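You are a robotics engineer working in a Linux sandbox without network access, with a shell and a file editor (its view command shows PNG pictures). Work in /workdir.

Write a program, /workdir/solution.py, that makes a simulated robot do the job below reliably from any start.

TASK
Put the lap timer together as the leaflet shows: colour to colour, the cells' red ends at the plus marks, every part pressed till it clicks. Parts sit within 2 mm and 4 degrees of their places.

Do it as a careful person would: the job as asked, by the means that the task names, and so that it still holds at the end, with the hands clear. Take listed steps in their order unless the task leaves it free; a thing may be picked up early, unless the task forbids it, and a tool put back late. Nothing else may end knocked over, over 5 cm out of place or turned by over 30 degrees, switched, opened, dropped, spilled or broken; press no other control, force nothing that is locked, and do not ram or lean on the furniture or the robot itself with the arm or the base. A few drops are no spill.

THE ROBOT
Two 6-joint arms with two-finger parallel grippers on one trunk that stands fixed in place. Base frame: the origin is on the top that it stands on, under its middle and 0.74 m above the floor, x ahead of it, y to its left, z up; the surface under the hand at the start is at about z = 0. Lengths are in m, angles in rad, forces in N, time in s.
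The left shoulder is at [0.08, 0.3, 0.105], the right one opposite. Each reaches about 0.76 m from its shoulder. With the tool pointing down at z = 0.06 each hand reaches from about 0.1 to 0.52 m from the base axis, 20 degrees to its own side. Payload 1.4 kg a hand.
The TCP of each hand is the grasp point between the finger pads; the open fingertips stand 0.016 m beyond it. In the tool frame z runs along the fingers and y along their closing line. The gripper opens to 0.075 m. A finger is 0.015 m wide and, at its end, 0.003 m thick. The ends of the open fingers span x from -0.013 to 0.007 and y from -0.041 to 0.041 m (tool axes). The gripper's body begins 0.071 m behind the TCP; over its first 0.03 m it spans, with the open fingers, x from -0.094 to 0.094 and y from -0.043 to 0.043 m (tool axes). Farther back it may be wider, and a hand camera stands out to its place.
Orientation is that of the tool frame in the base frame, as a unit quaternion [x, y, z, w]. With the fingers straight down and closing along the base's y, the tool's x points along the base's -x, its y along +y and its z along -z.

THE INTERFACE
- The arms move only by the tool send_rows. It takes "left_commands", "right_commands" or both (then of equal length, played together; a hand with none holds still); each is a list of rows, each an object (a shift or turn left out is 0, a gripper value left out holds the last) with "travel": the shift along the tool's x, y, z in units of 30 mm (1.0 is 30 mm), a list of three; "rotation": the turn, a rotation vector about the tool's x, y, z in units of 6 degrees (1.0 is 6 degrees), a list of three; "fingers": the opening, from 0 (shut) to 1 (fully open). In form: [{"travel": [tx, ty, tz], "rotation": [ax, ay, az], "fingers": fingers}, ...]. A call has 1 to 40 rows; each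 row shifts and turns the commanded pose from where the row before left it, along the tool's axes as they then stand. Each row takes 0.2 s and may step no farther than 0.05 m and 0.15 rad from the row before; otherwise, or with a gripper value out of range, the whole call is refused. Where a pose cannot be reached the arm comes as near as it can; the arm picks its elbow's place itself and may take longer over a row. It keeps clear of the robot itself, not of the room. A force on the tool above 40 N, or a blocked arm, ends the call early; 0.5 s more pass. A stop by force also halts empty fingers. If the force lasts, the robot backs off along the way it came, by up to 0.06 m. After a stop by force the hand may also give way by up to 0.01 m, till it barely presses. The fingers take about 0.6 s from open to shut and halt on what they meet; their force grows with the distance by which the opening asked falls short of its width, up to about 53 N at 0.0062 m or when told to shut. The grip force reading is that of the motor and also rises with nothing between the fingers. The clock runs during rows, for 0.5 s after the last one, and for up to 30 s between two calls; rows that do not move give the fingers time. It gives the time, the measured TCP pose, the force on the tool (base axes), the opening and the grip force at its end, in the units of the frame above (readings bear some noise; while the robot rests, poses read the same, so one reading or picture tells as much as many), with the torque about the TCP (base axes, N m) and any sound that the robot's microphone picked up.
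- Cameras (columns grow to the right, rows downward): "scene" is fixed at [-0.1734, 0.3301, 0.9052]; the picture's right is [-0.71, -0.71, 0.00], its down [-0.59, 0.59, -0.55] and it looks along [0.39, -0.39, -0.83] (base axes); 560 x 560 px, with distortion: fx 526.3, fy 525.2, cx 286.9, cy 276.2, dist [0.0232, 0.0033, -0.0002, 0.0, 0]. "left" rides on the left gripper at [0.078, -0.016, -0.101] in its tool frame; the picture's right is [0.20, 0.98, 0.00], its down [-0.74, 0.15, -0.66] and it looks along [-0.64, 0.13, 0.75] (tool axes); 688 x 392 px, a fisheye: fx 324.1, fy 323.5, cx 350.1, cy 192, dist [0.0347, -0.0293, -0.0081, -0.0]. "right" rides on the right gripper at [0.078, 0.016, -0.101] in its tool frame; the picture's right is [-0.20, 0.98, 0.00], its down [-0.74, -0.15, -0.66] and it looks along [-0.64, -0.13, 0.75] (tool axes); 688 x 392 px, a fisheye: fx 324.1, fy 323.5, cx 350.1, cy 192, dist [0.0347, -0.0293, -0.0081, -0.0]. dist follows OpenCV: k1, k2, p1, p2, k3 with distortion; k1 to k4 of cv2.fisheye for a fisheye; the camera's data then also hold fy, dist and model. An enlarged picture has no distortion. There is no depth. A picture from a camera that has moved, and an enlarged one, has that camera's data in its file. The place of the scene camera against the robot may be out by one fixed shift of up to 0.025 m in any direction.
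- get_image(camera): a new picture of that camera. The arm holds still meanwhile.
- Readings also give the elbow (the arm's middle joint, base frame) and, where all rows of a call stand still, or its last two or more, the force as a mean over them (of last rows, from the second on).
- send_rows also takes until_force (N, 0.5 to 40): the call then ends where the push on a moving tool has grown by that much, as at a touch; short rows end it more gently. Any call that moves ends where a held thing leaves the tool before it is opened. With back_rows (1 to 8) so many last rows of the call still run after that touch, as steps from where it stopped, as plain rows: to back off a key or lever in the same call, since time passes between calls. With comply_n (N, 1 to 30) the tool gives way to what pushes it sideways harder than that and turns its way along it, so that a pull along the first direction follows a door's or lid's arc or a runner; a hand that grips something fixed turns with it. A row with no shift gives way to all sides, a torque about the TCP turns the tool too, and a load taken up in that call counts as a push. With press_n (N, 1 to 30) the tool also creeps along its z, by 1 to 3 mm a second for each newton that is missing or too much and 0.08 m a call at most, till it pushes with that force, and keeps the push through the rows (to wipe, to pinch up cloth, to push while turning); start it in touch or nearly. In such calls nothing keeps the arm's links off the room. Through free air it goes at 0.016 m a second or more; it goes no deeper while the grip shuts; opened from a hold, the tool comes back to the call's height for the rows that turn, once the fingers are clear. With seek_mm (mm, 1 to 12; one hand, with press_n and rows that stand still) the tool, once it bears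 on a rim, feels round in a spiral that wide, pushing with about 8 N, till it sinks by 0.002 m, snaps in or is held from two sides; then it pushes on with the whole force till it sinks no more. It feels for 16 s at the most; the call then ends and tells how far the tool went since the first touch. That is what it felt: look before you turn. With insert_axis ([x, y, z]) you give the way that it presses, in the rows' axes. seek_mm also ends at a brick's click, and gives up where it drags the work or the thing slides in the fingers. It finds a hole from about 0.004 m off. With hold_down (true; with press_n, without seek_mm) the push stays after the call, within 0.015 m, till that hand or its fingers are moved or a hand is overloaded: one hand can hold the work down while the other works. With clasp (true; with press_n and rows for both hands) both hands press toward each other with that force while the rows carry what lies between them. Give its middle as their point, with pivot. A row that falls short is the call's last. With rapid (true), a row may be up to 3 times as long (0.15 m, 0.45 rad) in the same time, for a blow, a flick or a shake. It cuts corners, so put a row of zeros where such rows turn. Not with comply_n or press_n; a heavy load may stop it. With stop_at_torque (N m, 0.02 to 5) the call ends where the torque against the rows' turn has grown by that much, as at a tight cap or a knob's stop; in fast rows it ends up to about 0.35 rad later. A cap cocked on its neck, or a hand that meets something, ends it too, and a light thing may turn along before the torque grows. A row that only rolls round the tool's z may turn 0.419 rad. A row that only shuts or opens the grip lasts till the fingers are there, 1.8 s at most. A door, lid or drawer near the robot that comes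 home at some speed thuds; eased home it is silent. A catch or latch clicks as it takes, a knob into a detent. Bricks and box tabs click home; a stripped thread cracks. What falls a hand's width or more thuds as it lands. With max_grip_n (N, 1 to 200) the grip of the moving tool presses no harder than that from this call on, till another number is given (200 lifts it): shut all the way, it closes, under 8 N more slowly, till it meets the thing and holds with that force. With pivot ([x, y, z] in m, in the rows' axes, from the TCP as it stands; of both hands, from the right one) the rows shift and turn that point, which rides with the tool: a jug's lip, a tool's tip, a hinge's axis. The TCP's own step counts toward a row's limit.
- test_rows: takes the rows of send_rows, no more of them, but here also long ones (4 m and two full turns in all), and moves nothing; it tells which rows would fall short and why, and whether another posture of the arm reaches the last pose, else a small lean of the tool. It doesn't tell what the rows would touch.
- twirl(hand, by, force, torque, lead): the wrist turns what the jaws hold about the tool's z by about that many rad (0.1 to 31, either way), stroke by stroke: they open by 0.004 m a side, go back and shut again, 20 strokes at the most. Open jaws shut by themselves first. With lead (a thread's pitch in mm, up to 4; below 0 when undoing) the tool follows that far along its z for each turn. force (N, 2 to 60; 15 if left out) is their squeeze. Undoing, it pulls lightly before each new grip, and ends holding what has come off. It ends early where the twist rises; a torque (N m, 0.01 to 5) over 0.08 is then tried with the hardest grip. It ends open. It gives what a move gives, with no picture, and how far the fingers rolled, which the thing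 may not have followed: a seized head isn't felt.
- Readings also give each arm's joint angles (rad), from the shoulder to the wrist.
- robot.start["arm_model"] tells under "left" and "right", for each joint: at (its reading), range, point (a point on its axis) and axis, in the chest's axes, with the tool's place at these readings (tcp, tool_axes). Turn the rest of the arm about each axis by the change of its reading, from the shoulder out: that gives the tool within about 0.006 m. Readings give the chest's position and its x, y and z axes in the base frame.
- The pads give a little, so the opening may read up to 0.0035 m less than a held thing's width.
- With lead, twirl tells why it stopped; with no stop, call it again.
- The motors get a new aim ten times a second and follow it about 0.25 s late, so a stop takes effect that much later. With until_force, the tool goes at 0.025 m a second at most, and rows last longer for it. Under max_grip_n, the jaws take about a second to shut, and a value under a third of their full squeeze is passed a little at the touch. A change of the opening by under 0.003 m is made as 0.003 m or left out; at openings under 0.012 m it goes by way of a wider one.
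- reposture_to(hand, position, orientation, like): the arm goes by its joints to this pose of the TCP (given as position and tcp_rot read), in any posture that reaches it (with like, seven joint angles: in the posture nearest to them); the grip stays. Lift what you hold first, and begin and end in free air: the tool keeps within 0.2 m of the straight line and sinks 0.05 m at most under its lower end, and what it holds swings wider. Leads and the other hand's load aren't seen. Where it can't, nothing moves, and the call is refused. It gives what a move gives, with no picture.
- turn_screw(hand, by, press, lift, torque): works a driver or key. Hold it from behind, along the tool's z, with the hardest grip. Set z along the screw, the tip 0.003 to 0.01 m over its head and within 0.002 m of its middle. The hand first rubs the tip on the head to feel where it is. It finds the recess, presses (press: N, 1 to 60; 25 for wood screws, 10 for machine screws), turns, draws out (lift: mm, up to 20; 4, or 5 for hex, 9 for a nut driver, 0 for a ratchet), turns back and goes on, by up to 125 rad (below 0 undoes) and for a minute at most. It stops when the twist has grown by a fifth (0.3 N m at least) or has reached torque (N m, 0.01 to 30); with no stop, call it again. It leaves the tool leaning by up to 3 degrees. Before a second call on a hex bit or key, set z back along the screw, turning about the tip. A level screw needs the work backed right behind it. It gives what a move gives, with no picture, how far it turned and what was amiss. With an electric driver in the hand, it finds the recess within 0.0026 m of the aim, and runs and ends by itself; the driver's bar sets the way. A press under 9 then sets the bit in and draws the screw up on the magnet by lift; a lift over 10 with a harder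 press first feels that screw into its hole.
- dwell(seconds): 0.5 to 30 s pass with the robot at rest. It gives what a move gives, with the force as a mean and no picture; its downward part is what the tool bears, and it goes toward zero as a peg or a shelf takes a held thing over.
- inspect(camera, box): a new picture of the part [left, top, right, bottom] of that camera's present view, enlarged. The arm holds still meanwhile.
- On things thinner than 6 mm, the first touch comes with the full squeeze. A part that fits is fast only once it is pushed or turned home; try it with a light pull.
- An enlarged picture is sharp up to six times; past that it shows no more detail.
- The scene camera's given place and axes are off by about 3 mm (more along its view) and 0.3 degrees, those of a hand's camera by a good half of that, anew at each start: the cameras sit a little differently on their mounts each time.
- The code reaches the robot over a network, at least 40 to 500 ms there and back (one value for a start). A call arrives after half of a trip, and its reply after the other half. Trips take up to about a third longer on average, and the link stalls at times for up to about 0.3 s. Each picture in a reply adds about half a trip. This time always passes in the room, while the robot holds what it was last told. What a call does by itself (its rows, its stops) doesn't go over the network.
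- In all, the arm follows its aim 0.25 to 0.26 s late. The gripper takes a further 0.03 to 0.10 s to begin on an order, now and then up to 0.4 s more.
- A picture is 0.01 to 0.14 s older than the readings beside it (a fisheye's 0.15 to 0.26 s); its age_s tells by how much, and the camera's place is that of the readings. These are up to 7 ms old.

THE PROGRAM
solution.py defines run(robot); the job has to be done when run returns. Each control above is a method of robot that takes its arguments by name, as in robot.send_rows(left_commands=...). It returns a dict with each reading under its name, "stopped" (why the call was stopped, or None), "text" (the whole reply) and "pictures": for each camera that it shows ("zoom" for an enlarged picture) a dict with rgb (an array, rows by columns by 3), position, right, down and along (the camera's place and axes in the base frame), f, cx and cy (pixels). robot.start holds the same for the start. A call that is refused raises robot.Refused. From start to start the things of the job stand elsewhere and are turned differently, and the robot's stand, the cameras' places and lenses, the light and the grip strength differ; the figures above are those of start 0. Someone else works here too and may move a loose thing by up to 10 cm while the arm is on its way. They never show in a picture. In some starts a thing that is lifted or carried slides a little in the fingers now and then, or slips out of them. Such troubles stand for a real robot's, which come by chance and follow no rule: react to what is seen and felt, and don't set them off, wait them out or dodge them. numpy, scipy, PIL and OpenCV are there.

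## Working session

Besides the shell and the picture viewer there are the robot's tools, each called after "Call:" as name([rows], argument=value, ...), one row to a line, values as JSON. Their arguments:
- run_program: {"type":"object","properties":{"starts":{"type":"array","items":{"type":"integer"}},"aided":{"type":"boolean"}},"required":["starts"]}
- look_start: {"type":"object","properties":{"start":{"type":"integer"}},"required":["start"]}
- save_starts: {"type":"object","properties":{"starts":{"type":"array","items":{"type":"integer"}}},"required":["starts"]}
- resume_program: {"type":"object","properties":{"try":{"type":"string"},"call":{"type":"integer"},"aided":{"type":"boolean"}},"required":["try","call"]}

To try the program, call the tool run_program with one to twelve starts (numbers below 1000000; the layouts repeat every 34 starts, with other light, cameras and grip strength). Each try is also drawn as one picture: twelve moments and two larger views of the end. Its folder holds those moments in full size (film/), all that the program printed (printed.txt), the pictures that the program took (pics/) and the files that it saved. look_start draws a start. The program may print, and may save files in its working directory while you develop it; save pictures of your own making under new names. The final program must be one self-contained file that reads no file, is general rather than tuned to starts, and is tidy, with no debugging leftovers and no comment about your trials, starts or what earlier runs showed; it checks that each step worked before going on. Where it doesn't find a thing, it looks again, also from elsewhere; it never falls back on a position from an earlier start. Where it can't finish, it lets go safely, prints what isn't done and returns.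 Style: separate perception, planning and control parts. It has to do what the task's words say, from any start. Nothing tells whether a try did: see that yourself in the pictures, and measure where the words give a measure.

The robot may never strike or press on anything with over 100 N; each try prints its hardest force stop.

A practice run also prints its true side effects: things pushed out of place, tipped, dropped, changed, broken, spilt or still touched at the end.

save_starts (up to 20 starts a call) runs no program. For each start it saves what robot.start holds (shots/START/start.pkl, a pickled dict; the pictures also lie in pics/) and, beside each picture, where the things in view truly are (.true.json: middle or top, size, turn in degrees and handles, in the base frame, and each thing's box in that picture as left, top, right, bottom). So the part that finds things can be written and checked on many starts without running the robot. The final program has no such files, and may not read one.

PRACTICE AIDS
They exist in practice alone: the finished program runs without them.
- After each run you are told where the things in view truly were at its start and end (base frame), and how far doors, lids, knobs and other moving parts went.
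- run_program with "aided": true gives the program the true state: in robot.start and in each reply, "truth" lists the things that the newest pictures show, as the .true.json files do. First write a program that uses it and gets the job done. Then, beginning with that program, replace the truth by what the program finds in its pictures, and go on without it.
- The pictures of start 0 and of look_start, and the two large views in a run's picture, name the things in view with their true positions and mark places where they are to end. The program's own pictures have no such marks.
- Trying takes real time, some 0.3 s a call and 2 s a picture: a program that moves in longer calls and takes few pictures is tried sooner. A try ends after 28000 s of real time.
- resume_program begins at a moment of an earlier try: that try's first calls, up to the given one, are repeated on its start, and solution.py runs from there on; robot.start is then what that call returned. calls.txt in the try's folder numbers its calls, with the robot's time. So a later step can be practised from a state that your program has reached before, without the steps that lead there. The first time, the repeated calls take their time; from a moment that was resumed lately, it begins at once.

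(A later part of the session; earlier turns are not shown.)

```bash
cd /workdir; cat src/k_control.py src/m_worker.py
```

```text
# ======================================================================================
# Control
# ======================================================================================

class Trouble(Exception):
    """A step did not go as planned."""


class NoWay(Trouble):
    """No way was found for a move, so it was not begun."""


class Link:
    """The robot's controls, with its latest readings and the number of clicks heard so far."""

    def __init__(self, robot):
        self.robot, self.readings, self.clicks = robot, robot.start, 0

    def call(self, control, **arguments):
        try:
            reply = getattr(self.robot, control)(**arguments)
        except self.robot.Refused as refusal:
            raise Trouble(f"{control} was refused: {refusal}") from refusal
        if "left_position" in reply:
            self.readings = reply
        self.clicks += sum(line.startswith("heard") and ("snap" in line or "click" in line) for line in reply["text"].splitlines())
        return reply


class Arm:
    """One arm. Tool poses and joint angles are the true ones; `aim` is the commanded pose, as it would read."""

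    ROW_SHIFT, ROW_TURN = 0.04, 0.125

    def __init__(self, link, rig, side):
        self.link, self.rig, self.side = link, rig, side
        self.aim, self.opening = self.reading(), FULL_OPENING

    @property
    def build(self):
        return self.rig.builds[self.side]

    def reading(self):
        return tool_reading(self.link.readings, self.side)

    def tool(self):
        return self.build.true_pose(self.reading())

    def joints(self):
        return self.build.joints(self.tool())

    def width(self):
        return self.link.readings[f"{self.side}_gripper_width"]

    def force(self):
        readings = self.link.readings
        return np.array(readings.get(f"{self.side}_mean force", readings[f"{self.side}_ft_force"]))

    def commands(self, aims, opening=None):
        poses = np.concatenate([[self.aim], aims])
        fingers = {} if opening is None else {"fingers": float(np.clip(opening / FULL_OPENING, 0, 1))}
        return {f"{self.side}_commands": [{"travel": (step[:3, 3] / 0.03).tolist(),
                                           "rotation": (turn_vector(step) / (6 * DEG)).tolist(), **fingers}
                                          for step in inverse(poses[:-1]) @ poses[1:]]}

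    def play(self, aims, opening=None, **options):
        """Command these poses, one a row. Tells why the arm stopped short of the last, or None."""
        if not np.isfinite(aims).all():
            raise Trouble("a pose is out of reach")
        for batch in np.array_split(aims, 1 + (len(aims) - 1) // 40):
            reply = self.link.call("send_rows", **self.commands(batch, opening), **options)
            self.opening = self.opening if opening is None else opening
            self.aim = self.reading() if reply["stopped"] else batch[-1]
            if reply["stopped"]:
                return reply["stopped"]
        return None

    def paced(self, joints, speed):
        """Row by row poses along a list of postures, starting and ending gently."""
        poses = self.build.tool(joints)
        shifts = np.linalg.norm(np.diff(poses[:, :3, 3], axis=0), axis=1)
        turns = Rotation.from_matrix((inverse(poses[:-1]) @ poses[1:])[:, :3, :3]).magnitude()
        effort = np.r_[0, np.cumsum(np.maximum(shifts / self.ROW_SHIFT, turns / self.ROW_TURN) + 1e-9)] / speed
        rows = np.arange(int(effort[-1]) + 4)
        steps = np.minimum(1, np.minimum(rows + 1, rows[::-1] + 0.6) / 3)
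        marks = np.r_[np.cumsum(steps) / steps.sum(), 1] * effort[-1]
        return self.build.reading(self.build.tool(np.column_stack([np.interp(marks, effort, q) for q in joints.T])))

    def relax(self):
        """Take the present pose as the commanded one, unless the two are far apart."""
        if length(difference(self.aim, self.reading())[:3]) < 4 * MM:
            self.aim = self.reading()

    def can_follow(self, joints):
        self.relax()
        sample = joints[np.unique(np.linspace(0, len(joints) - 1, 40).round().astype(int))]
        reply = self.link.call("test_rows", **self.commands(self.build.reading(self.build.tool(sample))))
        return "fall short" not in reply["text"]

    def follow(self, joints, opening=None, speed=1.0):
        self.relax()
        stopped = self.play(self.paced(joints, speed), opening)
        if stopped:
            raise Trouble(f"the {self.side} arm was stopped: {stopped}")

    def line_to(self, goal):
        start = self.build.true_pose(self.aim)
        return self.build.joints(np.array([between(start, goal, share) for share in np.linspace(0, 1, 12)]))

    def slide(self, goal, opening=None, speed=0.5):
        """Go straight to a pose."""
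        stopped = self.play(self.paced(self.line_to(goal), speed), opening)
        if stopped:
            raise Trouble(f"the {self.side} arm was stopped: {stopped}")

    def close_in(self, poses):
        """Go through these near poses one by one, each time allowing for how the arm trails."""
        for pose in poses:
            trail = difference(self.aim, self.reading())
            if length(trail[:3]) > 0.015 or length(trail[3:]) > 0.1:
                raise Trouble(f"the {self.side} arm does not follow")
            aim = nudged(self.build.reading(pose), trail)
            if not np.isfinite(aim).all():
                raise Trouble("a pose is out of reach")
            step = difference(aim, self.aim)
            rows = 2 + int(max(length(step[:3]) / 0.008, length(step[3:]) / 0.04))
            stopped = self.play(np.array([between(self.aim, aim, share) for share in np.linspace(0, 1, rows + 1)[1:]]))
            if stopped:
                raise Trouble(f"the {self.side} arm was stopped: {stopped}")

    def sink(self, depth, force):
        """Go straight down by this much, or until the push has grown by the force; True if it has."""
        tool = self.build.true_pose(self.aim)
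        aims = self.build.reading(over(tool, -spaced(0, depth, 4 * MM)[1:]))
        return self.play(aims, until_force=force) is not None

    def feel_for_hole(self):
        """Bearing on a rim, feel round for the way down."""
        self.play([self.aim] * 2, press_n=12, seek_mm=4, insert_axis=(-self.tool()[2, :3]).tolist())
        self.aim = self.reading()

    def fingers(self, opening, **options):
        self.play([self.aim], opening, **options)


# ======================================================================================
# Moving about and looking
# ======================================================================================

def lens_box(picture, local):
    """The box in a camera's own picture that holds points given in the camera's axes."""
    radius = np.maximum(np.hypot(local[:, 0], local[:, 1]), 1e-9)
    angle = np.minimum(np.arctan2(radius, local[:, 2]), 1.2)
    reach = picture["f"] * (angle if picture["model"] == "fisheye" else np.tan(angle))
    pixels = local[:, :2] * (reach / radius)[:, None] + (picture["cx"], picture["cy"])
    size = np.array(picture["rgb"].shape[1::-1])
    middle = np.clip((pixels.min(0) + pixels.max(0)) / 2, 20, size - 20)
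    half = np.maximum(np.ptp(pixels, axis=0) / 2, size[0] / 12)
    return np.r_[np.maximum(middle - half, 0), np.minimum(middle + half, size)].astype(int).tolist()


class Load:
    """A part in a hand: its pose in the tool's axes, and the width by which it is held."""

    def __init__(self, part, in_hand, width):
        self.part, self.in_hand, self.width = part, in_hand, width
        self.sure, self.tries = True, 0  # whether it was made out at the last look; how often it was to be seated


class Worker:
    """Both arms and all cameras. One arm works at a time, while the other rests."""

    def __init__(self, robot, bench):
        self.link, self.rig, self.bench = Link(robot), Rig(robot.start), bench
        self.arms = {side: Arm(self.link, self.rig, side) for side in MIRROR}
        self.lenses = robot.start["pictures"]
        self.tints = {name: [] for name in self.lenses}
        self.loads = dict.fromkeys(MIRROR)

    def space(self, side, terrain=None):
        """The room that an arm has while the other one rests."""
        other = self.arms["left" if side == "right" else "right"]
        terrain = terrain or Terrain(self.bench.things() + STANDS, self.bench.table)
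        bars = [(start, end, radius + 0.008) for start, end, radius in arm_bars(other.build, RESTING)]
        return Space(self.arms[side].build, terrain, POST + bars)

    def load_probes(self, side):
        load = self.loads[side]
        return load and carry(load.in_hand, shape_probes(load.part.kind.shape))

    def rest(self, sides=MIRROR):
        for side in sides:
            if np.abs(self.arms[side].joints() - RESTING).max() > 0.15:
                self.travel(side, RESTING)

    def go(self, side, joints, opening=None):
        """Bring an arm to a posture by a free way."""
        self.rest(set(MIRROR) - {side})
        self.travel(side, joints, opening)

    def travel(self, side, joints, opening=None):
        arm, load = self.arms[side], self.loads[side]
        width = load.width if load else round(max(arm.opening, opening or 0), 3)
        for path in itertools.islice(self.space(side).paths(arm.joints(), joints, width, self.load_probes(side)), 6):
            if arm.can_follow(path):
                return arm.follow(path, opening, 0.7 if load else 1.0)
        raise NoWay(f"no free way for the {side} arm")

    def view(self, name, middle, radius):
        """An enlarged picture of a ball of this radius."""
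        lens = self.lenses[name]
        camera = (self.rig.camera(name, camera_pose(lens)) if name == "scene"
                  else self.arms[name].tool() @ self.rig.mounts[name])
        centre = carry(inverse(camera), middle)
        ring = spins(2, evenly(8))[:, :3, 0] @ frame_from(centre, X + 0.1 * Y).T
        picture = self.link.call("inspect", camera=name, box=lens_box(lens, centre + radius * ring))["pictures"]["zoom"]
        return View(picture, self.rig.camera(name, camera_pose(picture)), self.tints[name], self.own_parts(name))

    def own_parts(self, name):
        """The robot's parts, as they stand in a camera's way."""
        bars, things = list(POST), list(PLATES)
        for side, arm in self.arms.items():
            bars += arm_bars(arm.build, arm.joints())[:2 if side == name else None]
            if side == name:
                load = self.loads[side]
                things.append((gripper_shape(load.width if load else round(arm.width(), 3)), arm.tool()))
        return things + [bar(*entry) for entry in bars]

    def vantages(self, side, target, distance):
        space = self.space(side)
        screens = [bar(*entry) for entry in zip(*space.bars)] + list(self.bench.fixtures.items())
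        return space.viewpoints(self.rig.mounts[side], target, distance, screens)

    def face(self, target, distance, sides=MIRROR, shun=()):
        """Bring a hand's camera over a point, if may be along another line of sight than those to shun."""
        options = []
        for side in sides:
            joints, sights, costs = self.vantages(side, target, distance)
            costs = costs + 0.15 * np.abs(joints - self.arms[side].joints()).sum(1)
            for sight in shun:
                costs += 3 * np.exp((sights @ sight - 1) / 0.1)
            options += [(costs[i], side, joints[i]) for i in np.argsort(costs)[:40:8]]
        for _, side, joints in sorted(options, key=lambda option: option[0]):
            try:
                self.go(side, joints, None if self.loads[side] else FULL_OPENING)
                return side
            except NoWay:
                continue
        raise NoWay("no camera can be brought there")

    def sight_base(self, name):
        """Look at the base and learn from it where the camera truly is; False if it isn't made out."""
        base, fresh = self.bench.base, self.rig.sighted(name) < 2
        view = self.view(name, base[:3, 3], 0.17 if fresh else 0.14)
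        guesses = slide_onto(view, BASE, base, (0.15 if fresh else 0.05) * view.f)
        fit = max((Fit([view], BASE, guess, stiffness(30, 8), reach=24, count=700) for guess in guesses),
                  key=lambda fit: fit.quality)
        if fit.quality < 0.55 or fit.count < 150:
            return False
        self.rig.learn(name, view, fit)
        self.bench.base = self.rig.base
        return True

    def calibrate(self, side):
        """Look at the base from postures that differ as much as may be."""
        taken = []
        while self.rig.sighted(side) < 6:
            joints, _, costs = self.vantages(side, self.bench.base[:3, 3], 0.27 if len(taken) < 2 else 0.2)
            if len(taken) > 14 or not len(joints):
                raise Trouble(f"the {side} camera can't make out the base")
            if taken:
                distances = np.linalg.norm((joints[:, None] - taken) * [2, 1.5, 1.5, 1, 1, 0.7], axis=2)
                costs = costs - 1.5 * np.minimum(distances.min(1), 1.6)
            taken.append(joints[np.argmin(costs)])
            try:
                self.go(side, taken[-1], FULL_OPENING)
            except NoWay:
                continue
            self.sight_base(side)
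```

```bash
cd /workdir; cat src/p_handling.py src/z_job.py
```

```text
# ======================================================================================
# Handling the parts
# ======================================================================================

class Blocked(Trouble):
    """No grip can take a part where it lies."""


class Handler:
    """Takes parts, sets them down, and seats them."""

    TOUCH, PRESSES = 6, (10, 16, 24, 33)  # N
    LEAD = 0.012  # how far over its entry a part is lined up

    def __init__(self, worker, survey):
        self.worker, self.survey, self.bench = worker, survey, worker.bench
        self.clicks = 0  # how many had been heard when the last part was brought to its seat

    def spaces(self, *left_out, added=()):
        terrain = Terrain([*self.bench.things(*left_out), *STANDS, *added], self.bench.table)
        return [self.worker.space(side, terrain) for side in MIRROR]

    def route(self, part, aside=False, *left_out):
        return Route(self.spaces(part, *left_out), self.bench, part, None if aside else self.bench.base @ part.seat)

    def ease(self, part, rivals):
        """How many ways there will be to take a part once its rivals are seated; infinite if there is none now."""
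        if part.pose is None:
            return -1
        seated = [(rival.kind.shape, self.bench.base @ rival.seat) for rival in rivals if rival is not part]
        now, later = (Route(self.spaces(part, added=added), self.bench, part, None).choices(part.pose)
                      for added in ([], seated))
        return later if now else np.inf

    def approach(self, moves, height, opening=None):
        """Bring the hand over the first of these moves that it can get to."""
        worker, spaces, failed = self.worker, dict(zip(MIRROR, self.spaces())), []
        for move in moves:
            hover = spaces[move.side].clear_above(move.tool, height, move.width if opening is None else opening,
                                                  worker.load_probes(move.side))
            if hover is not None and len(failed) < 8 and not any(move.resembles(other) for other in failed):
                try:
                    worker.go(move.side, worker.arms[move.side].build.joints(hover), opening)
                    return move
                except NoWay:
                    failed.append(move)
        raise NoWay("the hand can't be brought there")

    def withdraw(self, side, height=HOVER):
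        arm = self.worker.arms[side]
        arm.aim = arm.reading()
        arm.slide(raised(arm.tool(), height), speed=0.3)

    def recover(self):
        """After a trouble: note what has left the fingers, and get the hands up and clear."""
        for side, arm in self.worker.arms.items():
            load = self.worker.loads[side]
            if load:
                arm.aim = arm.reading()
                arm.play([arm.aim] * 3)
            if load and arm.width() < load.width - 0.006:
                load.part.pose, self.worker.loads[side] = arm.tool() @ load.in_hand, None
                self.survey.lose(load.part)
            if not self.worker.space(side).is_clear(arm.tool(), round(arm.width(), 3), self.worker.load_probes(side)):
                self.withdraw(side, 0.03)

    def clear_round(self, part):
        """Move one of a part's neighbours out of the way, if may be one that alone keeps the fingers from it."""
        def distance(other):
            return length(carry(other.pose, other.kind.shape.middle) - part.pose[:3, 3]) - other.kind.shape.radius

        near = [other for other in self.bench.parts if other is not part and other.state == "loose"
                and other.pose is not None and distance(other) < 0.08]
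        for other in sorted(near, key=lambda o: (not self.route(part, False, o).takings(part.pose), distance(o))):
            try:
                return self.deliver(self.take(other, aside=True), aside=True)
            except Blocked:
                continue
        raise Trouble(f"nothing round the {part.kind.name} can be moved")

    def take(self, part, aside=False):
        """Grip a loose part, lift it and see how it sits in the fingers; tells which hand has it."""
        part.takings += 1
        if part.takings % 6 == 0:
            raise Trouble(f"the {part.kind.name} has been taken up again and again")
        move = self.hover_over(part, aside)
        arm = self.worker.arms[move.side]
        print("   take", part.kind.name, move.side, "cost %.1f" % move.cost, "tool", move.tool[:3, 3], move.tool[2, :3], "w", round(move.width, 4), round(move.opening, 4))
        arm.slide(raised(move.tool, HOVER), move.opening)
        arm.close_in(over(move.tool, (0.04, 0.032, 0.026)))
        touched = arm.sink(0.026, self.TOUCH + 2)
        short = arm.tool()[2, 3] - move.tool[2, 3]
        sank = (difference(arm.tool(), move.tool) / np.repeat([MM, DEG], 3)).round(1)
        if short < 0.006:
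            arm.fingers(0)
        print("   sank", touched, sank, "width", arm.width())
        if short >= 0.006 or not -0.005 < arm.width() - move.width < 0.003:
            arm.fingers(move.opening)
            self.withdraw(move.side)
            raise Trouble(f"the fingers did not get round the {part.kind.name}")
        in_hand = inverse(arm.tool()) @ move.pose
        in_hand[1, 3] -= carry(in_hand @ inverse(move.pose) @ move.tool, PINCH)[1]
        self.worker.loads[move.side], part.state = Load(part, in_hand, move.width), "held"
        self.withdraw(move.side, 0.035)
        self.look_in_hand(move.side)
        return move.side

    def hover_over(self, part, aside):
        """Get a hand over a loose part, and a fresh look at it; the move that takes it from there."""
        move = side = None
        for _ in range(6):
            moves = self.route(part, aside).takings(part.pose, move)
            if moves and move and moves[0].resembles(move):
                return moves[0]
            if moves:
                move = self.approach(moves, HOVER, FULL_OPENING)
                side = move.side
            elif side is None:
                side = self.worker.face(part.pose[:3, 3], 0.1 + part.kind.shape.radius * 1.5)
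            else:
                raise Blocked(f"no grip can take the {part.kind.name} where it lies")
            if not self.survey.examine(side, part):
                break
        raise Trouble(f"the {part.kind.name} is not where it was seen")

    def look_in_hand(self, side):
        """Find anew how the part sits in the fingers."""
        arm, load = self.worker.arms[side], self.worker.loads[side]
        kind, tool = load.part.kind, arm.tool()
        pose, pinch = tool @ load.in_hand, carry(tool, PINCH)
        view = self.worker.view(side, carry(pose, kind.shape.middle), kind.shape.radius + 0.015)

        def sight(angle, slip):
            guess = spin_about(pinch, angle * DEG * tool[:3, 1]) @ shift(tool[:3, :3] @ slip) @ pose
            belief = stiffness((3, 2, 3), (1.5, 10, 1.5), tool[:3, :3], pinch - guess[:3, 3])
            return Sighting(view, kind, guess, [], belief, 0.004)

        best = max((sight(angle, 0 * X) for angle in (0, -12, 12)), key=lambda sighting: sighting.merit)
        if best.fit.quality < 0.55 or best.fill < 0.7:
            slips = itertools.product((0, -15, 15, -35, 35, -60, 60), 0.007 * np.array([0 * X, X, -X, Z, 2 * Z]))
            best = max(best, *(sight(*slip) for slip in slips), key=lambda sighting: sighting.merit)
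        print("   in hand", round(best.merit), "q%.2f f%.2f" % (best.fit.quality, best.fill), (difference(inverse(tool) @ best.pose, load.in_hand) / np.repeat([MM, DEG], 3)).round(1))
        load.sure = best.fit.quality > 0.45 and best.fill > 0.55
        if load.sure:
            load.in_hand = inverse(tool) @ best.pose

    def deliver(self, side, aside=False):
        """Seat the held part if its grip allows that, else set it down for a better one."""
        load = self.worker.loads[side]
        route, grip = self.route(load.part, aside), inverse(load.in_hand)
        seatings = route.seatings(side, grip, load.width) if load.sure and load.tries < 3 else []
        load.tries += 1
        try:
            timer = self.peek(seatings[0]) if seatings and load.part.kind is LID else None
            move = self.approach(seatings, load.part.kind.entry + self.LEAD)
        except NoWay:
            return self.set_down(self.approach(route.leavings(side, grip, load.width), 0.025))
        return self.seat(move, timer)

    def set_down(self, move):
        arm, load = self.worker.arms[move.side], self.worker.loads[move.side]
        print("   set down", move.side, "cost %.1f" % move.cost, "tool", move.tool[:3, 3], move.tool[2, :3], "up", move.pose[2, :3])
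        lowest = carry(arm.tool() @ load.in_hand, load.part.kind.shape.points)[:, 2].min()
        arm.sink(lowest + 0.008, self.TOUCH)
        self.let_go(move.side, move.opening, move.pose, "loose")

    def put_down_here(self, side):
        arm, load = self.worker.arms[side], self.worker.loads[side]
        arm.sink(arm.tool()[2, 3], self.TOUCH)
        self.let_go(side, load.width + 0.01, arm.tool() @ load.in_hand, "loose")

    def let_go(self, side, opening, pose, state):
        arm, part = self.worker.arms[side], self.worker.loads[side].part
        arm.fingers(opening)
        self.worker.loads[side], part.pose, part.state = None, pose, state
        self.withdraw(side)

    def sight_timer(self, side, point, radius):
        """The timer's pose as a hand's camera sees it round a point."""
        load = self.worker.loads[side]
        held = [(load.part.kind.shape, self.worker.arms[side].tool() @ load.in_hand)] if load else []
        timer = self.survey.sight_timer(self.worker.view(side, point, radius), held)
        if timer is None:
            self.survey.find_timer(side)
            raise Trouble("the timer can't be made out where it stood")
        return timer

    def peek(self, move):
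        """With the lid held to one side, look at the base that it will hide; the timer's pose."""
        across = self.bench.base[:3, 1] * np.sign(self.bench.base[:3, 1] @ move.tool[:3, 1]) * MIRROR[move.side]
        self.approach([Move(move.side, shift(offset * across) @ move.tool, move.pose, move.width, move.opening, 0)
                       for offset in (-0.1, 0.12, -0.075)], 0.06)
        return self.sight_timer(move.side, self.bench.base[:3, 3], 0.13)

    def line_up(self, side, timer):
        """Bring the held part right over its seat; the tool's pose at which it will be seated."""
        arm, load = self.worker.arms[side], self.worker.loads[side]
        part, height = load.part, load.part.kind.entry + self.LEAD
        self.look_in_hand(side)
        if not load.sure:
            raise Trouble(f"the {part.kind.name} can't be made out in the fingers")
        for _ in range(5):
            held = arm.tool() @ load.in_hand
            seat = (self.sight_timer(side, (self.bench.base @ part.seat)[:3, 3], 0.08) if timer is None else timer) @ part.seat
            if part.kind.round:
                seat = seat @ spins(2, heading((seat[:3, :3].T @ held[:3, :3])[:, 0]))
            goal, error = seat @ inverse(load.in_hand), difference(held, raised(seat, height))
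            print("   off by", (error / np.repeat([MM, DEG], 3)).round(1))
            beside = length(error[:2]) > 0.003 or length(error[3:]) > 3 * DEG
            if not beside and error[2] < 0.01:
                return goal
            arm.close_in(over(goal, [height + (max(error[2], 0) if beside else 0)]))
        raise Trouble(f"the {part.kind.name} can't be lined up with its seat")

    def seat(self, move, timer):
        side = move.side
        arm, part = self.worker.arms[side], self.worker.loads[side].part
        print("   seat", part.kind.name, side, "cost %.1f" % move.cost, "tool", move.tool[:3, 3], move.tool[2, :3], "w", round(move.width, 4), round(move.opening, 4))
        goal, self.clicks = self.line_up(side, timer), self.worker.link.clicks
        try:
            self.insert(side, goal)
        except Trouble:
            if not self.clicked():
                raise
        self.push_home(arm, goal)
        part.presses = 0
        self.let_go(side, move.opening, self.bench.base @ part.seat, "seated" if self.clicked() else "placed")

    def insert(self, side, goal):
        """Lower the held part till it is well into its seat."""
        arm, load = self.worker.arms[side], self.worker.loads[side]
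        kind = load.part.kind

        def height():
            return 0 if self.clicked() else arm.tool()[2, 3] - goal[2, 3]

        if kind is CELL:
            arm.close_in(end_first(goal, goal @ load.in_hand))
        else:
            arm.close_in(over(goal, kind.entry + np.array([0.009, 0.006, 0.004, 0.002])))
        print("   above", (difference(arm.tool(), goal) / np.repeat([MM, DEG], 3)).round(1))
        arm.sink(height() + 0.006, self.TOUCH)
        print("   touch", (difference(arm.tool(), goal) / np.repeat([MM, DEG], 3)).round(1), self.clicked())
        if height() > 0.003:
            self.worker.view(side, carry(goal @ load.in_hand, kind.shape.middle), kind.shape.radius + 0.02)
        if height() > 0.003 and kind is not CELL:
            arm.feel_for_hole()
            print("   seek", (difference(arm.tool(), goal) / np.repeat([MM, DEG], 3)).round(1), self.clicked())
        if height() > max(kind.entry - 0.004, 0.004):
            raise Trouble(f"the {kind.name} did not go into its seat")

    def clicked(self):
        return self.worker.link.clicks > self.clicks

    def push_home(self, arm, goal):
        for force in self.PRESSES:
            if not self.clicked():
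                arm.sink(0.04, force)
                print("   press", force, (difference(arm.tool(), goal) / np.repeat([MM, DEG], 3)).round(1), self.clicked())

    def press(self, part):
        """Press a part that has not clicked with the shut fingertips, if it sits right on its seat."""
        point, seat = carry(part.pose, part.kind.button), part.pose
        side = self.worker.face(point, 0.1 + part.kind.shape.radius * 1.5)
        if not self.survey.examine(side, part):
            raise Trouble(f"the {part.kind.name} is not on its seat")
        error, part.presses = difference(part.pose, seat), part.presses + 1
        skew = angle_between(part.pose[:3, 2], seat[:3, 2]) if part.kind.round else length(error[3:])
        if length(error[:2]) > 0.005 or skew > (4 if part.kind is LID else 9) * DEG or part.presses > 2:
            part.state = "loose"
            raise Trouble(f"the {part.kind.name} sits askew")
        part.pose = seat
        tools = shift(point + 2 * MM * Z) @ spin(np.pi * X) @ spins(2, evenly(24)) @ shift(-FINGERTIP)
        costs = np.array([hold_costs(space, tools, np.zeros(len(tools)))[0] for space in self.spaces()])
        move = self.approach([Move(list(MIRROR)[a], tools[t], seat, 0, 0, costs[a, t]) for a, t in cheapest(costs)],
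                             0.03, 0.0)
        arm = self.worker.arms[move.side]
        goal = self.sight_timer(move.side, point, 0.08) @ inverse(self.bench.base) @ move.tool
        arm.close_in(over(goal, (0.022, 0.018, 0.015)))
        self.push_home(arm, goal)
        self.withdraw(move.side)
        if not self.clicked():
            raise Trouble(f"the {part.kind.name} does not click")
        part.state = "seated"


# ======================================================================================
# The job
# ======================================================================================

class Job:
    PATIENCE = 12  # troubles with one part

    def __init__(self, robot):
        self.bench = Bench()
        self.worker = Worker(robot, self.bench)
        self.survey = Survey(self.worker)
        self.handler = Handler(self.worker, self.survey)

    def assemble(self):
        for step in self.bench.steps:
            while waiting := [part for part in step if part.state != "seated"]:
                self.fit(min(waiting, key=lambda part: (
                    part.state == "loose", part.troubles // 4, self.handler.ease(part, waiting))))

    def fit(self, part):
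        """Work on a part till it is seated, or lies loose after some troubles."""
        limit = part.troubles + 4
        while part.state != "seated" and (part.troubles < limit or part.state != "loose"):
            try:
                self.advance(part)
            except Trouble as trouble:
                print("Trouble:", trouble)
                part.troubles += 1
                with contextlib.suppress(Trouble):
                    self.handler.recover()
                if part.troubles >= self.PATIENCE:
                    raise

    def advance(self, part):
        """Do the next thing toward seating a part."""
        for side, load in self.worker.loads.items():
            if load:
                return self.handler.deliver(side, aside=load.part is not part)
        if part.state == "placed":
            return self.handler.press(part)
        if part.pose is None:
            return self.survey.search(part)
        try:
            return self.handler.take(part)
        except Blocked:
            return self.handler.clear_round(part)

    def leave(self):
        """Put down what is held, and take the hands well away."""
        for side, load in self.worker.loads.items():
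            with contextlib.suppress(Trouble):
                if load:
                    self.handler.deliver(side, aside=True)
            with contextlib.suppress(Trouble):
                if self.worker.loads[side]:
                    self.handler.put_down_here(side)
                self.worker.rest([side])


def run(robot):
    job = Job(robot)
    try:
        job.survey.begin()
        job.assemble()
    except Trouble as trouble:
        print(f"Stopped because {trouble}.")
    job.leave()
    undone = [part.kind.name for part in job.bench.parts if part.state != "seated"]
    print(f"Not done: {', '.join(undone)}." if undone else "Done: every part has clicked home.")
```

```bash
cd /workdir; cat src/a_geometry.py src/b_things.py
```

```text
import contextlib
import functools
import itertools

import cv2
import numpy as np
from scipy.optimize import least_squares
from scipy.spatial import ConvexHull
from scipy.spatial.transform import Rotation

cv2.setNumThreads(1)

MM = 1e-3
DEG = np.pi / 180
X, Y, Z = np.eye(3)


# ======================================================================================
# Geometry: poses are 4 x 4 matrices, lengths are in m unless a name or note says mm
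# ======================================================================================

def turn(vector):
    return cv2.Rodrigues(np.asarray(vector, float))[0]


def turn_vector(rotation):
    return Rotation.from_matrix(rotation[:3, :3]).as_rotvec()


def pose_of(rotation=np.eye(3), position=(0, 0, 0)):
    pose = np.eye(4)
    pose[:3, :3], pose[:3, 3] = rotation, position
    return pose


def shift(vector):
    return pose_of(position=vector)


def spin(vector):
    return pose_of(turn(vector))


def spin_about(point, vector):
    return shift(point) @ spin(vector) @ shift(-point)


def flat_pose(x, y, angle):
    return pose_of(turn(angle * Z), (x, y, 0))


def inverse(poses):
    result = np.zeros(np.shape(poses))
    result[..., :3, :3] = np.swapaxes(poses[..., :3, :3], -1, -2)
    result[..., :3, 3:] = -result[..., :3, :3] @ poses[..., :3, 3:]
    result[..., 3, 3] = 1
    return result


def carry(poses, points):
    """Points (one, or an array of them) as placed by a pose or by each of many poses."""
    points = np.asarray(points, float)
    origin = poses[..., :3, 3] if points.ndim == 1 else poses[..., None, :3, 3]
    return points @ np.swapaxes(poses[..., :3, :3], -1, -2) + origin


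def spins(axis, angles):
    """Poses that turn by each of these angles about the x (0), y (1) or z (2) axis."""
    poses = np.zeros(np.shape(angles) + (4, 4)) + np.eye(4)
    i, j = (axis + 1) % 3, (axis + 2) % 3
    poses[..., i, i] = poses[..., j, j] = np.cos(angles)
    poses[..., j, i] = np.sin(angles)
    poses[..., i, j] = -poses[..., j, i]
    return poses


def raised(poses, height):
    return shift(height * Z) @ poses


def over(pose, heights):
    return np.array([raised(pose, height) for height in heights])


def evenly(count):
    return np.arange(count) * 2 * np.pi / count


def unit(vectors):
    vectors = np.asarray(vectors, float)
    return vectors / np.maximum(np.linalg.norm(vectors, axis=-1, keepdims=True), 1e-12)


def length(vector):
    return float(np.linalg.norm(vector))


def nudged(pose, twist):
    """The pose shifted by twist[:3] and turned about its own origin by twist[3:] (outer axes)."""
    return pose_of(turn(twist[3:]) @ pose[:3, :3], pose[:3, 3] + twist[:3])


def difference(pose, reference):
    """The twist that takes the reference to the pose."""
    return np.r_[pose[:3, 3] - reference[:3, 3], turn_vector(pose[:3, :3] @ reference[:3, :3].T)]


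def turn_between(a, b):
    """The least turn, as a vector, that takes direction a to direction b."""
    axis = np.cross(a, b)
    return unit(axis) * np.arctan2(length(axis), np.dot(a, b))


def angle_between(a, b):
    return length(turn_between(a, b))


def frame_from(z_axis, x_hint):
    z_axis = unit(z_axis)
    y_axis = unit(np.cross(z_axis, x_hint))
    return np.stack([np.cross(y_axis, z_axis), y_axis, z_axis], -1)


def between(start, end, share):
    return nudged(start, share * difference(end, start))


def gaps_to_segment(points, start, end):
    """Distances from points to a segment; all three may be arrays of matching shape."""
    span, offset = end - start, points - start
    along = np.clip(np.sum(offset * span, -1) / np.maximum(np.sum(span * span, -1), 1e-12), 0, 1)
    return np.linalg.norm(offset - along[..., None] * span, axis=-1)


def heading(vector):
    return float(np.arctan2(vector[1], vector[0]))


def wrapped(angle):
    return (angle + np.pi) % (2 * np.pi) - np.pi


# name: hue and half its spread (degrees), least and most saturation, least and most brightness
COLOURS = {
    "red": (0, 13, 0.45, 2.0, 0.12, 2.0),
    "orange": (22, 9, 0.66, 2.0, 0.15, 2.0),
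    "yellow": (51, 14, 0.56, 2.0, 0.12, 2.0),
    "green": (130, 28, 0.50, 2.0, 0.08, 2.0),
    "blue": (214, 18, 0.45, 2.0, 0.10, 2.0),
    "purple": (268, 22, 0.30, 2.0, 0.12, 2.0),
    "navy": (218, 25, 0.25, 2.0, 0.04, 2.0),
    "slate": (0, 999, -1.0, 0.36, -1.0, 0.45),
    "brass": (42, 14, 0.53, 2.0, 0.08, 2.0),
    "board": (135, 55, -1.0, 2.0, 0.06, 2.0),
    "black": (0, 999, -1.0, 2.0, -1.0, 0.36),
    "white": (0, 999, -1.0, 0.25, 0.25, 2.0),
    "grey": (0, 999, -1.0, 0.26, 0.12, 2.0),
    "wood": (33, 10, 0.26, 0.60, 0.15, 2.0),
    "steel": (0, 999, -1.0, 2.0, -1.0, 2.0),
    "any": (0, 999, -1.0, 2.0, -1.0, 2.0),
    "shaded red": (3, 15, 0.45, 2.0, 0.10, 2.0),
    "shaded yellow": (45, 18, 0.62, 2.0, 0.12, 2.0),
    "shaded green": (118, 42, 0.46, 2.0, 0.06, 2.0),
    "shaded blue": (214, 24, -1.0, 2.0, 0.08, 2.0),
    "shaded purple": (272, 28, -1.0, 2.0, 0.10, 2.0),
}
GLARING = {  # as above, for a face that mirrors a lamp
    "red": (2, 14, 0.2, 2.0, 0.7, 2.0),
    "yellow": (56, 9, 0.16, 2.0, 0.75, 2.0),
    "green": (125, 40, 0.16, 2.0, 0.6, 2.0),
    "blue": (208, 26, 0.2, 2.0, 0.6, 2.0),
    "purple": (275, 32, 0.16, 2.0, 0.65, 2.0),
    "slate": (245, 50, 0.06, 2.0, 0.04, 2.0),
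}
COLOUR_INDEX = {name: i for i, name in enumerate(COLOURS)}
COLOUR_TABLE = np.array(list(COLOURS.values()), np.float32)
GLARE_TABLE = np.array([GLARING.get(name.split()[-1], limits) for name, limits in COLOURS.items()], np.float32)
GREY, STEEL, ANY = (COLOUR_INDEX[name] for name in ("grey", "steel", "any"))
SHADED = np.array([COLOUR_INDEX.get(f"shaded {name}", index) for name, index in COLOUR_INDEX.items()])


class Solid:
    """A convex piece of one colour. Its edges are sought in pictures only if it is `traced`."""

    def __init__(self, colour, points, traced=True, bevel=0.0, creases=False):
        self.colour, self.traced, self.bevel, self.creases = colour, traced, bevel * MM, creases
        self.points = np.asarray(points, float) * MM
        self.profile = None
        hull = ConvexHull(self.points)
        self.planes = hull.equations[np.unique(hull.equations.round(6), axis=0, return_index=True)[1]]
        self.edges = []
        for face, neighbours in enumerate(hull.neighbors):
            for corner, other in enumerate(neighbours):
                normals = hull.equations[[face, other], :3]
                if face < other and normals[0] @ normals[1] < 0.999:
                    self.edges.append([*self.points[np.delete(hull.simplices[face], corner)], *normals])


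def block(colour, xs, ys, zs, **options):
    """A box between these bounds (mm)."""
    return Solid(colour, list(itertools.product(xs, ys, zs)), **options)


def rod(colour, radii, zs, at=(0, 0), **options):
    """A cylinder or cone along z (mm)."""
    radii = np.broadcast_to(radii, 2)
    solid = Solid(colour, [(at[0] + 1.01 * r * np.cos(a), at[1] + 1.01 * r * np.sin(a), z)
                           for r, z in zip(radii, zs) for a in evenly(16)], **options)
    solid.profile, solid.edges = np.r_[at, radii, zs] * MM, []
    return solid


class Shape:
    """A rigid thing made of solids."""

    def __init__(self, solids):
        self.solids = solids
        self.points = np.vstack([s.points for s in solids])
        self.middle = (self.points.min(0) + self.points.max(0)) / 2
        self.radius = float(np.linalg.norm(self.points - self.middle, axis=1).max())
        self.planes = np.vstack([s.planes for s in solids])
        self.starts = np.cumsum([0] + [len(s.planes) for s in solids[:-1]])
        self.plane_owner = np.repeat(np.arange(len(solids)), [len(s.planes) for s in solids])
        self.colours = np.array([COLOUR_INDEX[s.colour] for s in solids])
        owned = [(i, e) for i, s in enumerate(solids) if s.traced for e in s.edges]
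        self.edge_owner = np.array([i for i, _ in owned], int)
        self.edges = np.array([e for _, e in owned]).reshape(-1, 4, 3)

    def cast(self, eye, rays):
        """Distance to the first solid along each ray from the eye, and which solid that is."""
        depth, which = np.full(len(rays), np.inf), np.full(len(rays), -1)
        offset = self.middle - eye
        near = np.linalg.norm(np.cross(unit(rays), offset), axis=1) < self.radius
        if near.any():
            slope = (self.planes[:, :3] @ rays[near].T).astype(np.float32)
            slope[slope == 0] = 1e-9
            t = -(self.planes[:, :3] @ eye + self.planes[:, 3]).astype(np.float32)[:, None] / slope
            enter = np.maximum.reduceat(np.where(slope < 0, t, -np.inf), self.starts)
            leave = np.minimum.reduceat(np.where(slope > 0, t, np.inf), self.starts)
            enter[(enter >= leave) | (enter <= 0)] = np.inf
            depth[near], which[near] = enter.min(0), enter.argmin(0)
        return depth, np.where(np.isfinite(depth), which, -1)

    def tints(self, pose, eye, rays, depth, which):
        """The colours that rays meet. Faces that don't look up take their light from the table;
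        steel is grey where it mirrors the room above, else of any colour."""
        spots = carry(inverse(pose), eye + rays * depth[:, None])
        heights = np.where(self.plane_owner == which[:, None], spots @ self.planes[:, :3].T + self.planes[:, 3], -1)
        normals = self.planes[heights.argmax(1), :3] @ pose[:3, :3].T
        rising = rays[:, 2] - 2 * np.sum(rays * normals, 1) * normals[:, 2]
        colours = self.colours[which]
        return np.where(colours == STEEL, np.where(rising > 0.15, GREY, ANY),
                        np.where(normals[:, 2] < 0.3, SHADED[colours], colours))

    def contour(self, eye, spacing):
        """Points on the edges that may show from the eye, their directions, owners and crease flags."""
        found = []
        if len(self.edges):
            a, b, n1, n2 = self.edges.transpose(1, 0, 2)
            facing = (np.sum(n1 * (eye - a), 1) > 0).astype(int) + (np.sum(n2 * (eye - a), 1) > 0)
            wanted = np.array([s.creases for s in self.solids])[self.edge_owner]
            keep = (facing == 1) | ((facing == 2) & wanted)
            seen = np.linalg.norm(np.cross(b - a, unit(a - eye)), axis=1)
            counts = np.where(keep, np.round(seen / spacing), 0).astype(int)
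            e = np.repeat(np.arange(len(a)), counts)
            along = (np.arange(len(e)) - (np.cumsum(counts) - counts)[e] + 1) / (counts[e] + 1)
            points, tangents = a[e] + along[:, None] * (b - a)[e], unit(b - a)[e]
            outward = (n1 + n2)[e]
            graze = unit(np.cross(tangents, points - eye))
            graze *= np.sign(np.sum(graze * outward, 1))[:, None]
            graze = np.where((facing[e] == 1)[:, None], graze, unit(outward))
            bevel = np.array([s.bevel for s in self.solids])[self.edge_owner[e], None]
            found.append((points + bevel * (graze - outward), tangents, self.edge_owner[e], facing[e] == 2))
        for index, solid in enumerate(self.solids):
            if solid.traced and solid.profile is not None:
                points, tangents = rod_contour(solid, eye, spacing)
                found.append((points, tangents, np.full(len(points), index), np.zeros(len(points), bool)))
        return [np.concatenate(column) for column in zip(*found)]


def rod_contour(solid, eye, spacing):
    """The two flanks of a rod and the parts of its rims that border its outline."""
    x, y, r0, r1, z0, z1 = solid.profile
    local = eye - (x, y, 0)
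    taper = (r1 - r0) / (z1 - z0)
    reach = r0 + taper * (local[2] - z0)
    points, tangents = [np.zeros((0, 3))], [np.zeros((0, 3))]
    if abs(reach) < length(local[:2]):
        for side in (-1, 1):
            a = heading(local) + side * np.arccos(reach / length(local[:2]))
            radial = np.array([np.cos(a), np.sin(a), 0])
            ends = np.array([r0 * radial + z0 * Z, r1 * radial + z1 * Z])
            count = int(round(length(np.cross(ends[1] - ends[0], unit(local))) / spacing))
            points.append(ends[0] + np.outer(np.arange(1, count + 1) / (count + 1), ends[1] - ends[0]))
            tangents.append(np.tile(unit(ends[1] - ends[0]), (count, 1)))
    for r, z, cap in ((r0, z0, -Z), (r1, z1, Z)):
        a = evenly(max(8, int(2 * np.pi * r / spacing)))
        radial = np.column_stack([np.cos(a), np.sin(a), 0 * a])
        rim, tangent = r * radial + z * Z, np.cross(Z, radial)
        graze = unit(np.cross(tangent, rim - local))
        graze *= np.sign(np.sum(graze * (radial + cap), 1))[:, None]
        keep = (radial @ local > reach) != ((local[2] - z) * cap[2] > 0)
        if solid.creases:
            keep |= radial @ local > reach
        points.append((rim + solid.bevel * (graze - radial - cap))[keep])
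        tangents.append(tangent[keep])
    return np.vstack(points) + (x, y, 0), np.vstack(tangents)


# ======================================================================================
# The things of the job (mm). The timer's axes: x along it from red to blue, y from the
# cells toward the receivers, z up.
# ======================================================================================

SOCKET_X = {"red": -72, "yellow": -24, "green": 24, "blue": 72}
HOLDER_X = (-62, 62)
PLATE, FLOOR, RIM, LID_HEIGHT = 13.0, 16.0, 22.3, 30.0
FAR_ROW, NEAR_ROW, PIN_ROW, SHAFT_ROW = 34, -34, 42, -40


def timer_base():
    def mark(colour, x, half_x, half_y):
        return block(colour, (x - half_x, x + half_x), (-54.2 - half_y, -54.2 + half_y), (FLOOR, FLOOR + 0.1))

    solids = [block("black", (-105, 105), (-66, 66), (3, PLATE), bevel=2),
              block("board", (-101.4, 101.4), (-62.4, 62.4), (PLATE, FLOOR)),
              block("white", (-17.4, 17.4), (NEAR_ROW - 21.4, NEAR_ROW + 21.4), (FLOOR, RIM))]
    for colour, x in SOCKET_X.items():
        solids.append(block(colour, (x - 14.4, x + 14.4), (FAR_ROW - 20.4, FAR_ROW + 20.4), (FLOOR, RIM)))
    for x in HOLDER_X:
        solids += [mark("red", x + 26, 5.2, 1.3), mark("red", x + 26, 1.3, 5.2), mark("white", x - 26, 5.2, 1.3),
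                   block("black", (x - 36, x + 36), (NEAR_ROW - 9.6, NEAR_ROW + 9.6), (FLOOR, FLOOR + 1))]
        for end in (-1, 1):
            solids.append(block("black", (x + 33 * end, x + 36 * end), (NEAR_ROW - 12.2, NEAR_ROW + 12.2),
                                (FLOOR, 30.8)))
            solids += [block("black", (x + 22 * end, x + 33 * end), (NEAR_ROW + 9.6 * k, NEAR_ROW + 12.2 * k),
                             (FLOOR, 26.9)) for k in (-1, 1)]
    return Shape(solids)


def leaflet_stand():
    def sheet(colour, half_width, low, high, front, back, **options):
        up, behind = np.array([0, 0.5, 0.866]), np.array([0, 0.866, -0.5])
        return Solid(colour, [(x, -96.5, 2) + s * up + t * behind for x in (-half_width, half_width)
                              for s in (low, high) for t in (front, back)], **options)

    return Shape([sheet("white", 210, 0, 304, 0, 3), sheet("any", 204, 6, 298, -0.1, 0, traced=False),
                  block("grey", (-210, 210), (-94, 96.5), (0, 2), traced=False)])


BASE, LEAFLET = timer_base(), leaflet_stand()
PEG_BLOCK = Shape([block("wood", (-105, 105), (-20, 20), (0, 8), creases=True),
                   *(rod("wood", 3, (8, 22), (x, 0)) for x in SOCKET_X.values())])
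CELL_REST = Shape([block("wood", (-40, 40), (-46, 46), (0, 4), creases=True),
                   *(rod("wood", 3, (4, 8), spot) for spot in itertools.product((-28, 28), (-37, -15, 15, 37)))])

PINCH = np.array([2, 0, 10]) * MM  # the point of the tool that is brought to a part's grip point
FINGERTIP = np.array([2, 0, 16.3]) * MM


class Grip:
    """The tool's pose in a part's axes, the width that it spans, and whether it may seat the part."""

    def __init__(self, pose, width, seats):
        self.pose, self.width, self.seats = pose, width, seats


def grips(closing, point, width, leans, seats=False, top=Z):
    """Grips across one axis; they come from the part's top, leaning about that axis by these degrees."""
    found = []
    for lean, flip in itertools.product(leans, (1, -1)):
        along = turn(lean * DEG * closing) @ -top
        rotation = frame_from(along, np.cross(flip * closing, along))
        found.append(Grip(pose_of(rotation, np.array(point) * MM - rotation @ PINCH), width * MM, seats))
    return found


class Kind:
    """A sort of part: its shape, tell-tale colours, ways to lie (its upward axis) and grips.

    It may be set down in the first `placings` ways, and let go up to `topple` degrees short of them.
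    It first meets the timer `entry` mm above its seat, and once it is `catch` mm above, a push brings it home;
    `button` is where it is pushed. `twins` are the poses, in its own axes, that it is easily mistaken for."""

    def __init__(self, name, solids, keys, ups, grips, entry, catch, button, placings=1, topple=0, round=False,
                 twins=()):
        self.name, self.shape, self.keys, self.grips = name, Shape(solids), keys, grips
        self.entry, self.catch, self.button = entry * MM, catch * MM, np.array(button) * MM
        self.placings, self.topple, self.round, self.twins = placings, topple, round, twins
        self.rests = [self.lying(unit(up)) for up in ups]

    def lying(self, up):
        """The pose in which it rests on the table with this axis upward and its middle over the origin."""
        rotation = turn(turn_between(up, Z) if up[2] > -0.999 else np.pi * X)
        middle = rotation @ self.shape.middle
        return pose_of(rotation, (-middle[0], -middle[1], -(self.shape.points @ rotation[2]).min()))


ALL_ROUND, FROM_ABOVE, FROM_THE_SIDES = range(-170, 181, 10), range(-20, 21, 10), (-110, -90, -70, 70, 90, 110)


def receiver(colour):
    solids = [block(colour, (-11, 11), (-17, 17), (0, 22), bevel=1, creases=True),
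              rod("brass", 3, (22, 42), (0, 8), bevel=2), rod("brass", 4, (22, 24), (0, 8), traced=False),
              block("any", (-7, 7), (-14, -1), (22, 22.1), traced=False)]
    return Kind(f"{colour} receiver", solids, [colour], [Z, X, -X, Y, -Y],
                grips(X, (0, 0, 17.5), 22, FROM_ABOVE, True) + grips(Y, (0, 0, 17.5), 34, FROM_ABOVE, True)
                + grips(Y, (0, 0, 11), 34, ALL_ROUND) + grips(X, (0, 0, 11), 22, ALL_ROUND)
                + grips(Z, (0, -9, 11), 22, FROM_THE_SIDES, top=Y),
                entry=RIM - FLOOR, catch=3, button=(0, -5, 22), placings=3, topple=20)


def aerial(colour):
    solids = [rod("black", 6.9, (0, 16), bevel=0.3), rod(colour, 6.9, (16, 22)), rod("black", (6.9, 4.8), (22, 29)),
              rod("black", 4.8, (29, 48)), rod(colour, (5.5, 9), (48, 51)), rod(colour, 9, (51, 66), bevel=2.5)]
    return Kind(f"{colour} aerial", solids, [colour], [X + 0.04 * Z, Z, -Z],
                grips(Y, (0, 0, 57), 18, (0, 8, 16), True) + grips(Y, (0, 0, 57), 18, range(25, 71, 5))
                + grips(Y, (0, 0, 57), 18, range(80, 181, 10))
                + grips(Y, (0, 0, 14), 14, range(70, 131, 10)) + grips(Y, (0, 0, 38), 9.6, range(70, 111, 20)),
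                entry=14, catch=8, button=(0, 0, 66), placings=2, round=True)


def lid():
    top = LID_HEIGHT
    solids = [block("grey", (-105, 105), (-66, 66), (0, top), bevel=1, creases=True),
              block("black", (-31.6, 31.6), (-6.6, 6.6), (top, 47.8), bevel=2),
              rod("any", 4, (top, top + 0.15), (0, SHAFT_ROW))]
    for colour, x in SOCKET_X.items():
        solids += [rod(colour, 12.75, (top, top + 0.05), (x, PIN_ROW)), rod("grey", 8, (top, top + 0.1), (x, PIN_ROW)),
                   rod("any", 4, (top, top + 0.15), (x, PIN_ROW))]
    solids += [block("any", (x - 32, x + 32), (-58, -22), (top, top + 0.1), traced=False) for x in (-64, 64)]
    return Kind("lid", solids, [], [Z], grips(Y, (0, 0, 40), 13, range(-30, 31, 10), True), entry=20,
                catch=2.5, button=(0, 0, 47.8))


RECEIVERS = {colour: receiver(colour) for colour in SOCKET_X}
AERIALS = {colour: aerial(colour) for colour in SOCKET_X}
LID = lid()
CELL = Kind("cell", [rod("purple", 9.05, (-32.5, 21.2), bevel=0.8), rod("red", 9.05, (21.2, 32), bevel=0.8)],
            ["purple"], [X, Z, -Z],
            [grip for z in (0, -9, 9) for grip in grips(Y, (0, 0, z), 18, range(60, 121, 10), True)]
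            + [grip for z in (-22, 22) for grip in grips(Y, (0, 0, z), 18, range(0, 181, 15))],
            entry=14, catch=8, button=(-9, 0, 0), topple=20, round=True)
PROCESSOR = Kind("processor",
                 [block("steel", (-13.7, 13.7), (-17.7, 17.7), (1.5, 19), bevel=0.9, creases=True),
                  block("slate", (-14, 14), (-18, 18), (0, 1.5), bevel=0.2),
                  rod("any", 3, (20.8, 39.5), (0, 6), bevel=1.5), rod("black", 3.9, (19, 20.8), (0, 6))],
                 ["grey", "navy"], [Z, X, -X, Y, -Y],
                 grips(X, (0, 0, 16.5), 28, FROM_ABOVE, True) + grips(Y, (0, 0, 16.5), 36, FROM_ABOVE, True)
                 + grips(Y, (0, 0, 11), 36, ALL_ROUND) + grips(X, (0, 0, 11), 28, ALL_ROUND)
                 + grips(Z, (0, -11, 9.5), 19, FROM_THE_SIDES, top=Y),
                 entry=RIM - FLOOR, catch=3, button=(0, -5, 19), placings=3, topple=20,
                 twins=[spin_about(9.5 * MM * Z, np.pi * axis) for axis in (0 * X, X, Y, Z)])
KNOB = Kind("knob", [rod("orange", 11, (0, 15.8), bevel=1.2, creases=True),
                     rod("black", 3.4, (-0.1, 0), traced=False)],
            ["orange"], [Z, X, -Z], grips(Y, (0, 0, 10), 22, range(0, 31, 10), True)
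            + grips(Y, (0, 0, 8), 22, range(40, 181, 10)),
            entry=12, catch=7, button=(0, 0, 15.8), placings=2, topple=20, round=True)
SMALL_KINDS = [CELL, KNOB, *RECEIVERS.values(), *AERIALS.values(), PROCESSOR]
GROUNDS = [PEG_BLOCK, CELL_REST, BASE, LID.shape]  # what a small part may lie on


class Part:
    """One part of the timer: its seat in the timer's axes, and what is known of its whereabouts."""

    def __init__(self, kind, x, y, z, rotation=np.eye(3)):
        self.kind, self.seat = kind, pose_of(rotation, np.array([x, y, z]) * MM)
        self.pose = None
        self.state = "loose"  # then "held", "placed" (on its seat but not yet home) and "seated"
        self.troubles = self.takings = self.presses = 0


def leaflet_steps():
    """The leaflet's steps in their order; each is a list of parts."""
    deck = PLATE + LID_HEIGHT + 1
    return [[Part(RECEIVERS[colour], x, FAR_ROW, FLOOR) for colour, x in SOCKET_X.items()],
            [Part(CELL, x, NEAR_ROW, FLOOR + 10, turn(Y * np.pi / 2)) for x in HOLDER_X],
            [Part(PROCESSOR, 0, NEAR_ROW, FLOOR, turn(Z * np.pi))],
            [Part(LID, 0, 0, PLATE)],
            [Part(AERIALS[colour], x, PIN_ROW, deck) for colour, x in SOCKET_X.items()],
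            [Part(KNOB, 0, SHAFT_ROW, deck)]]
```

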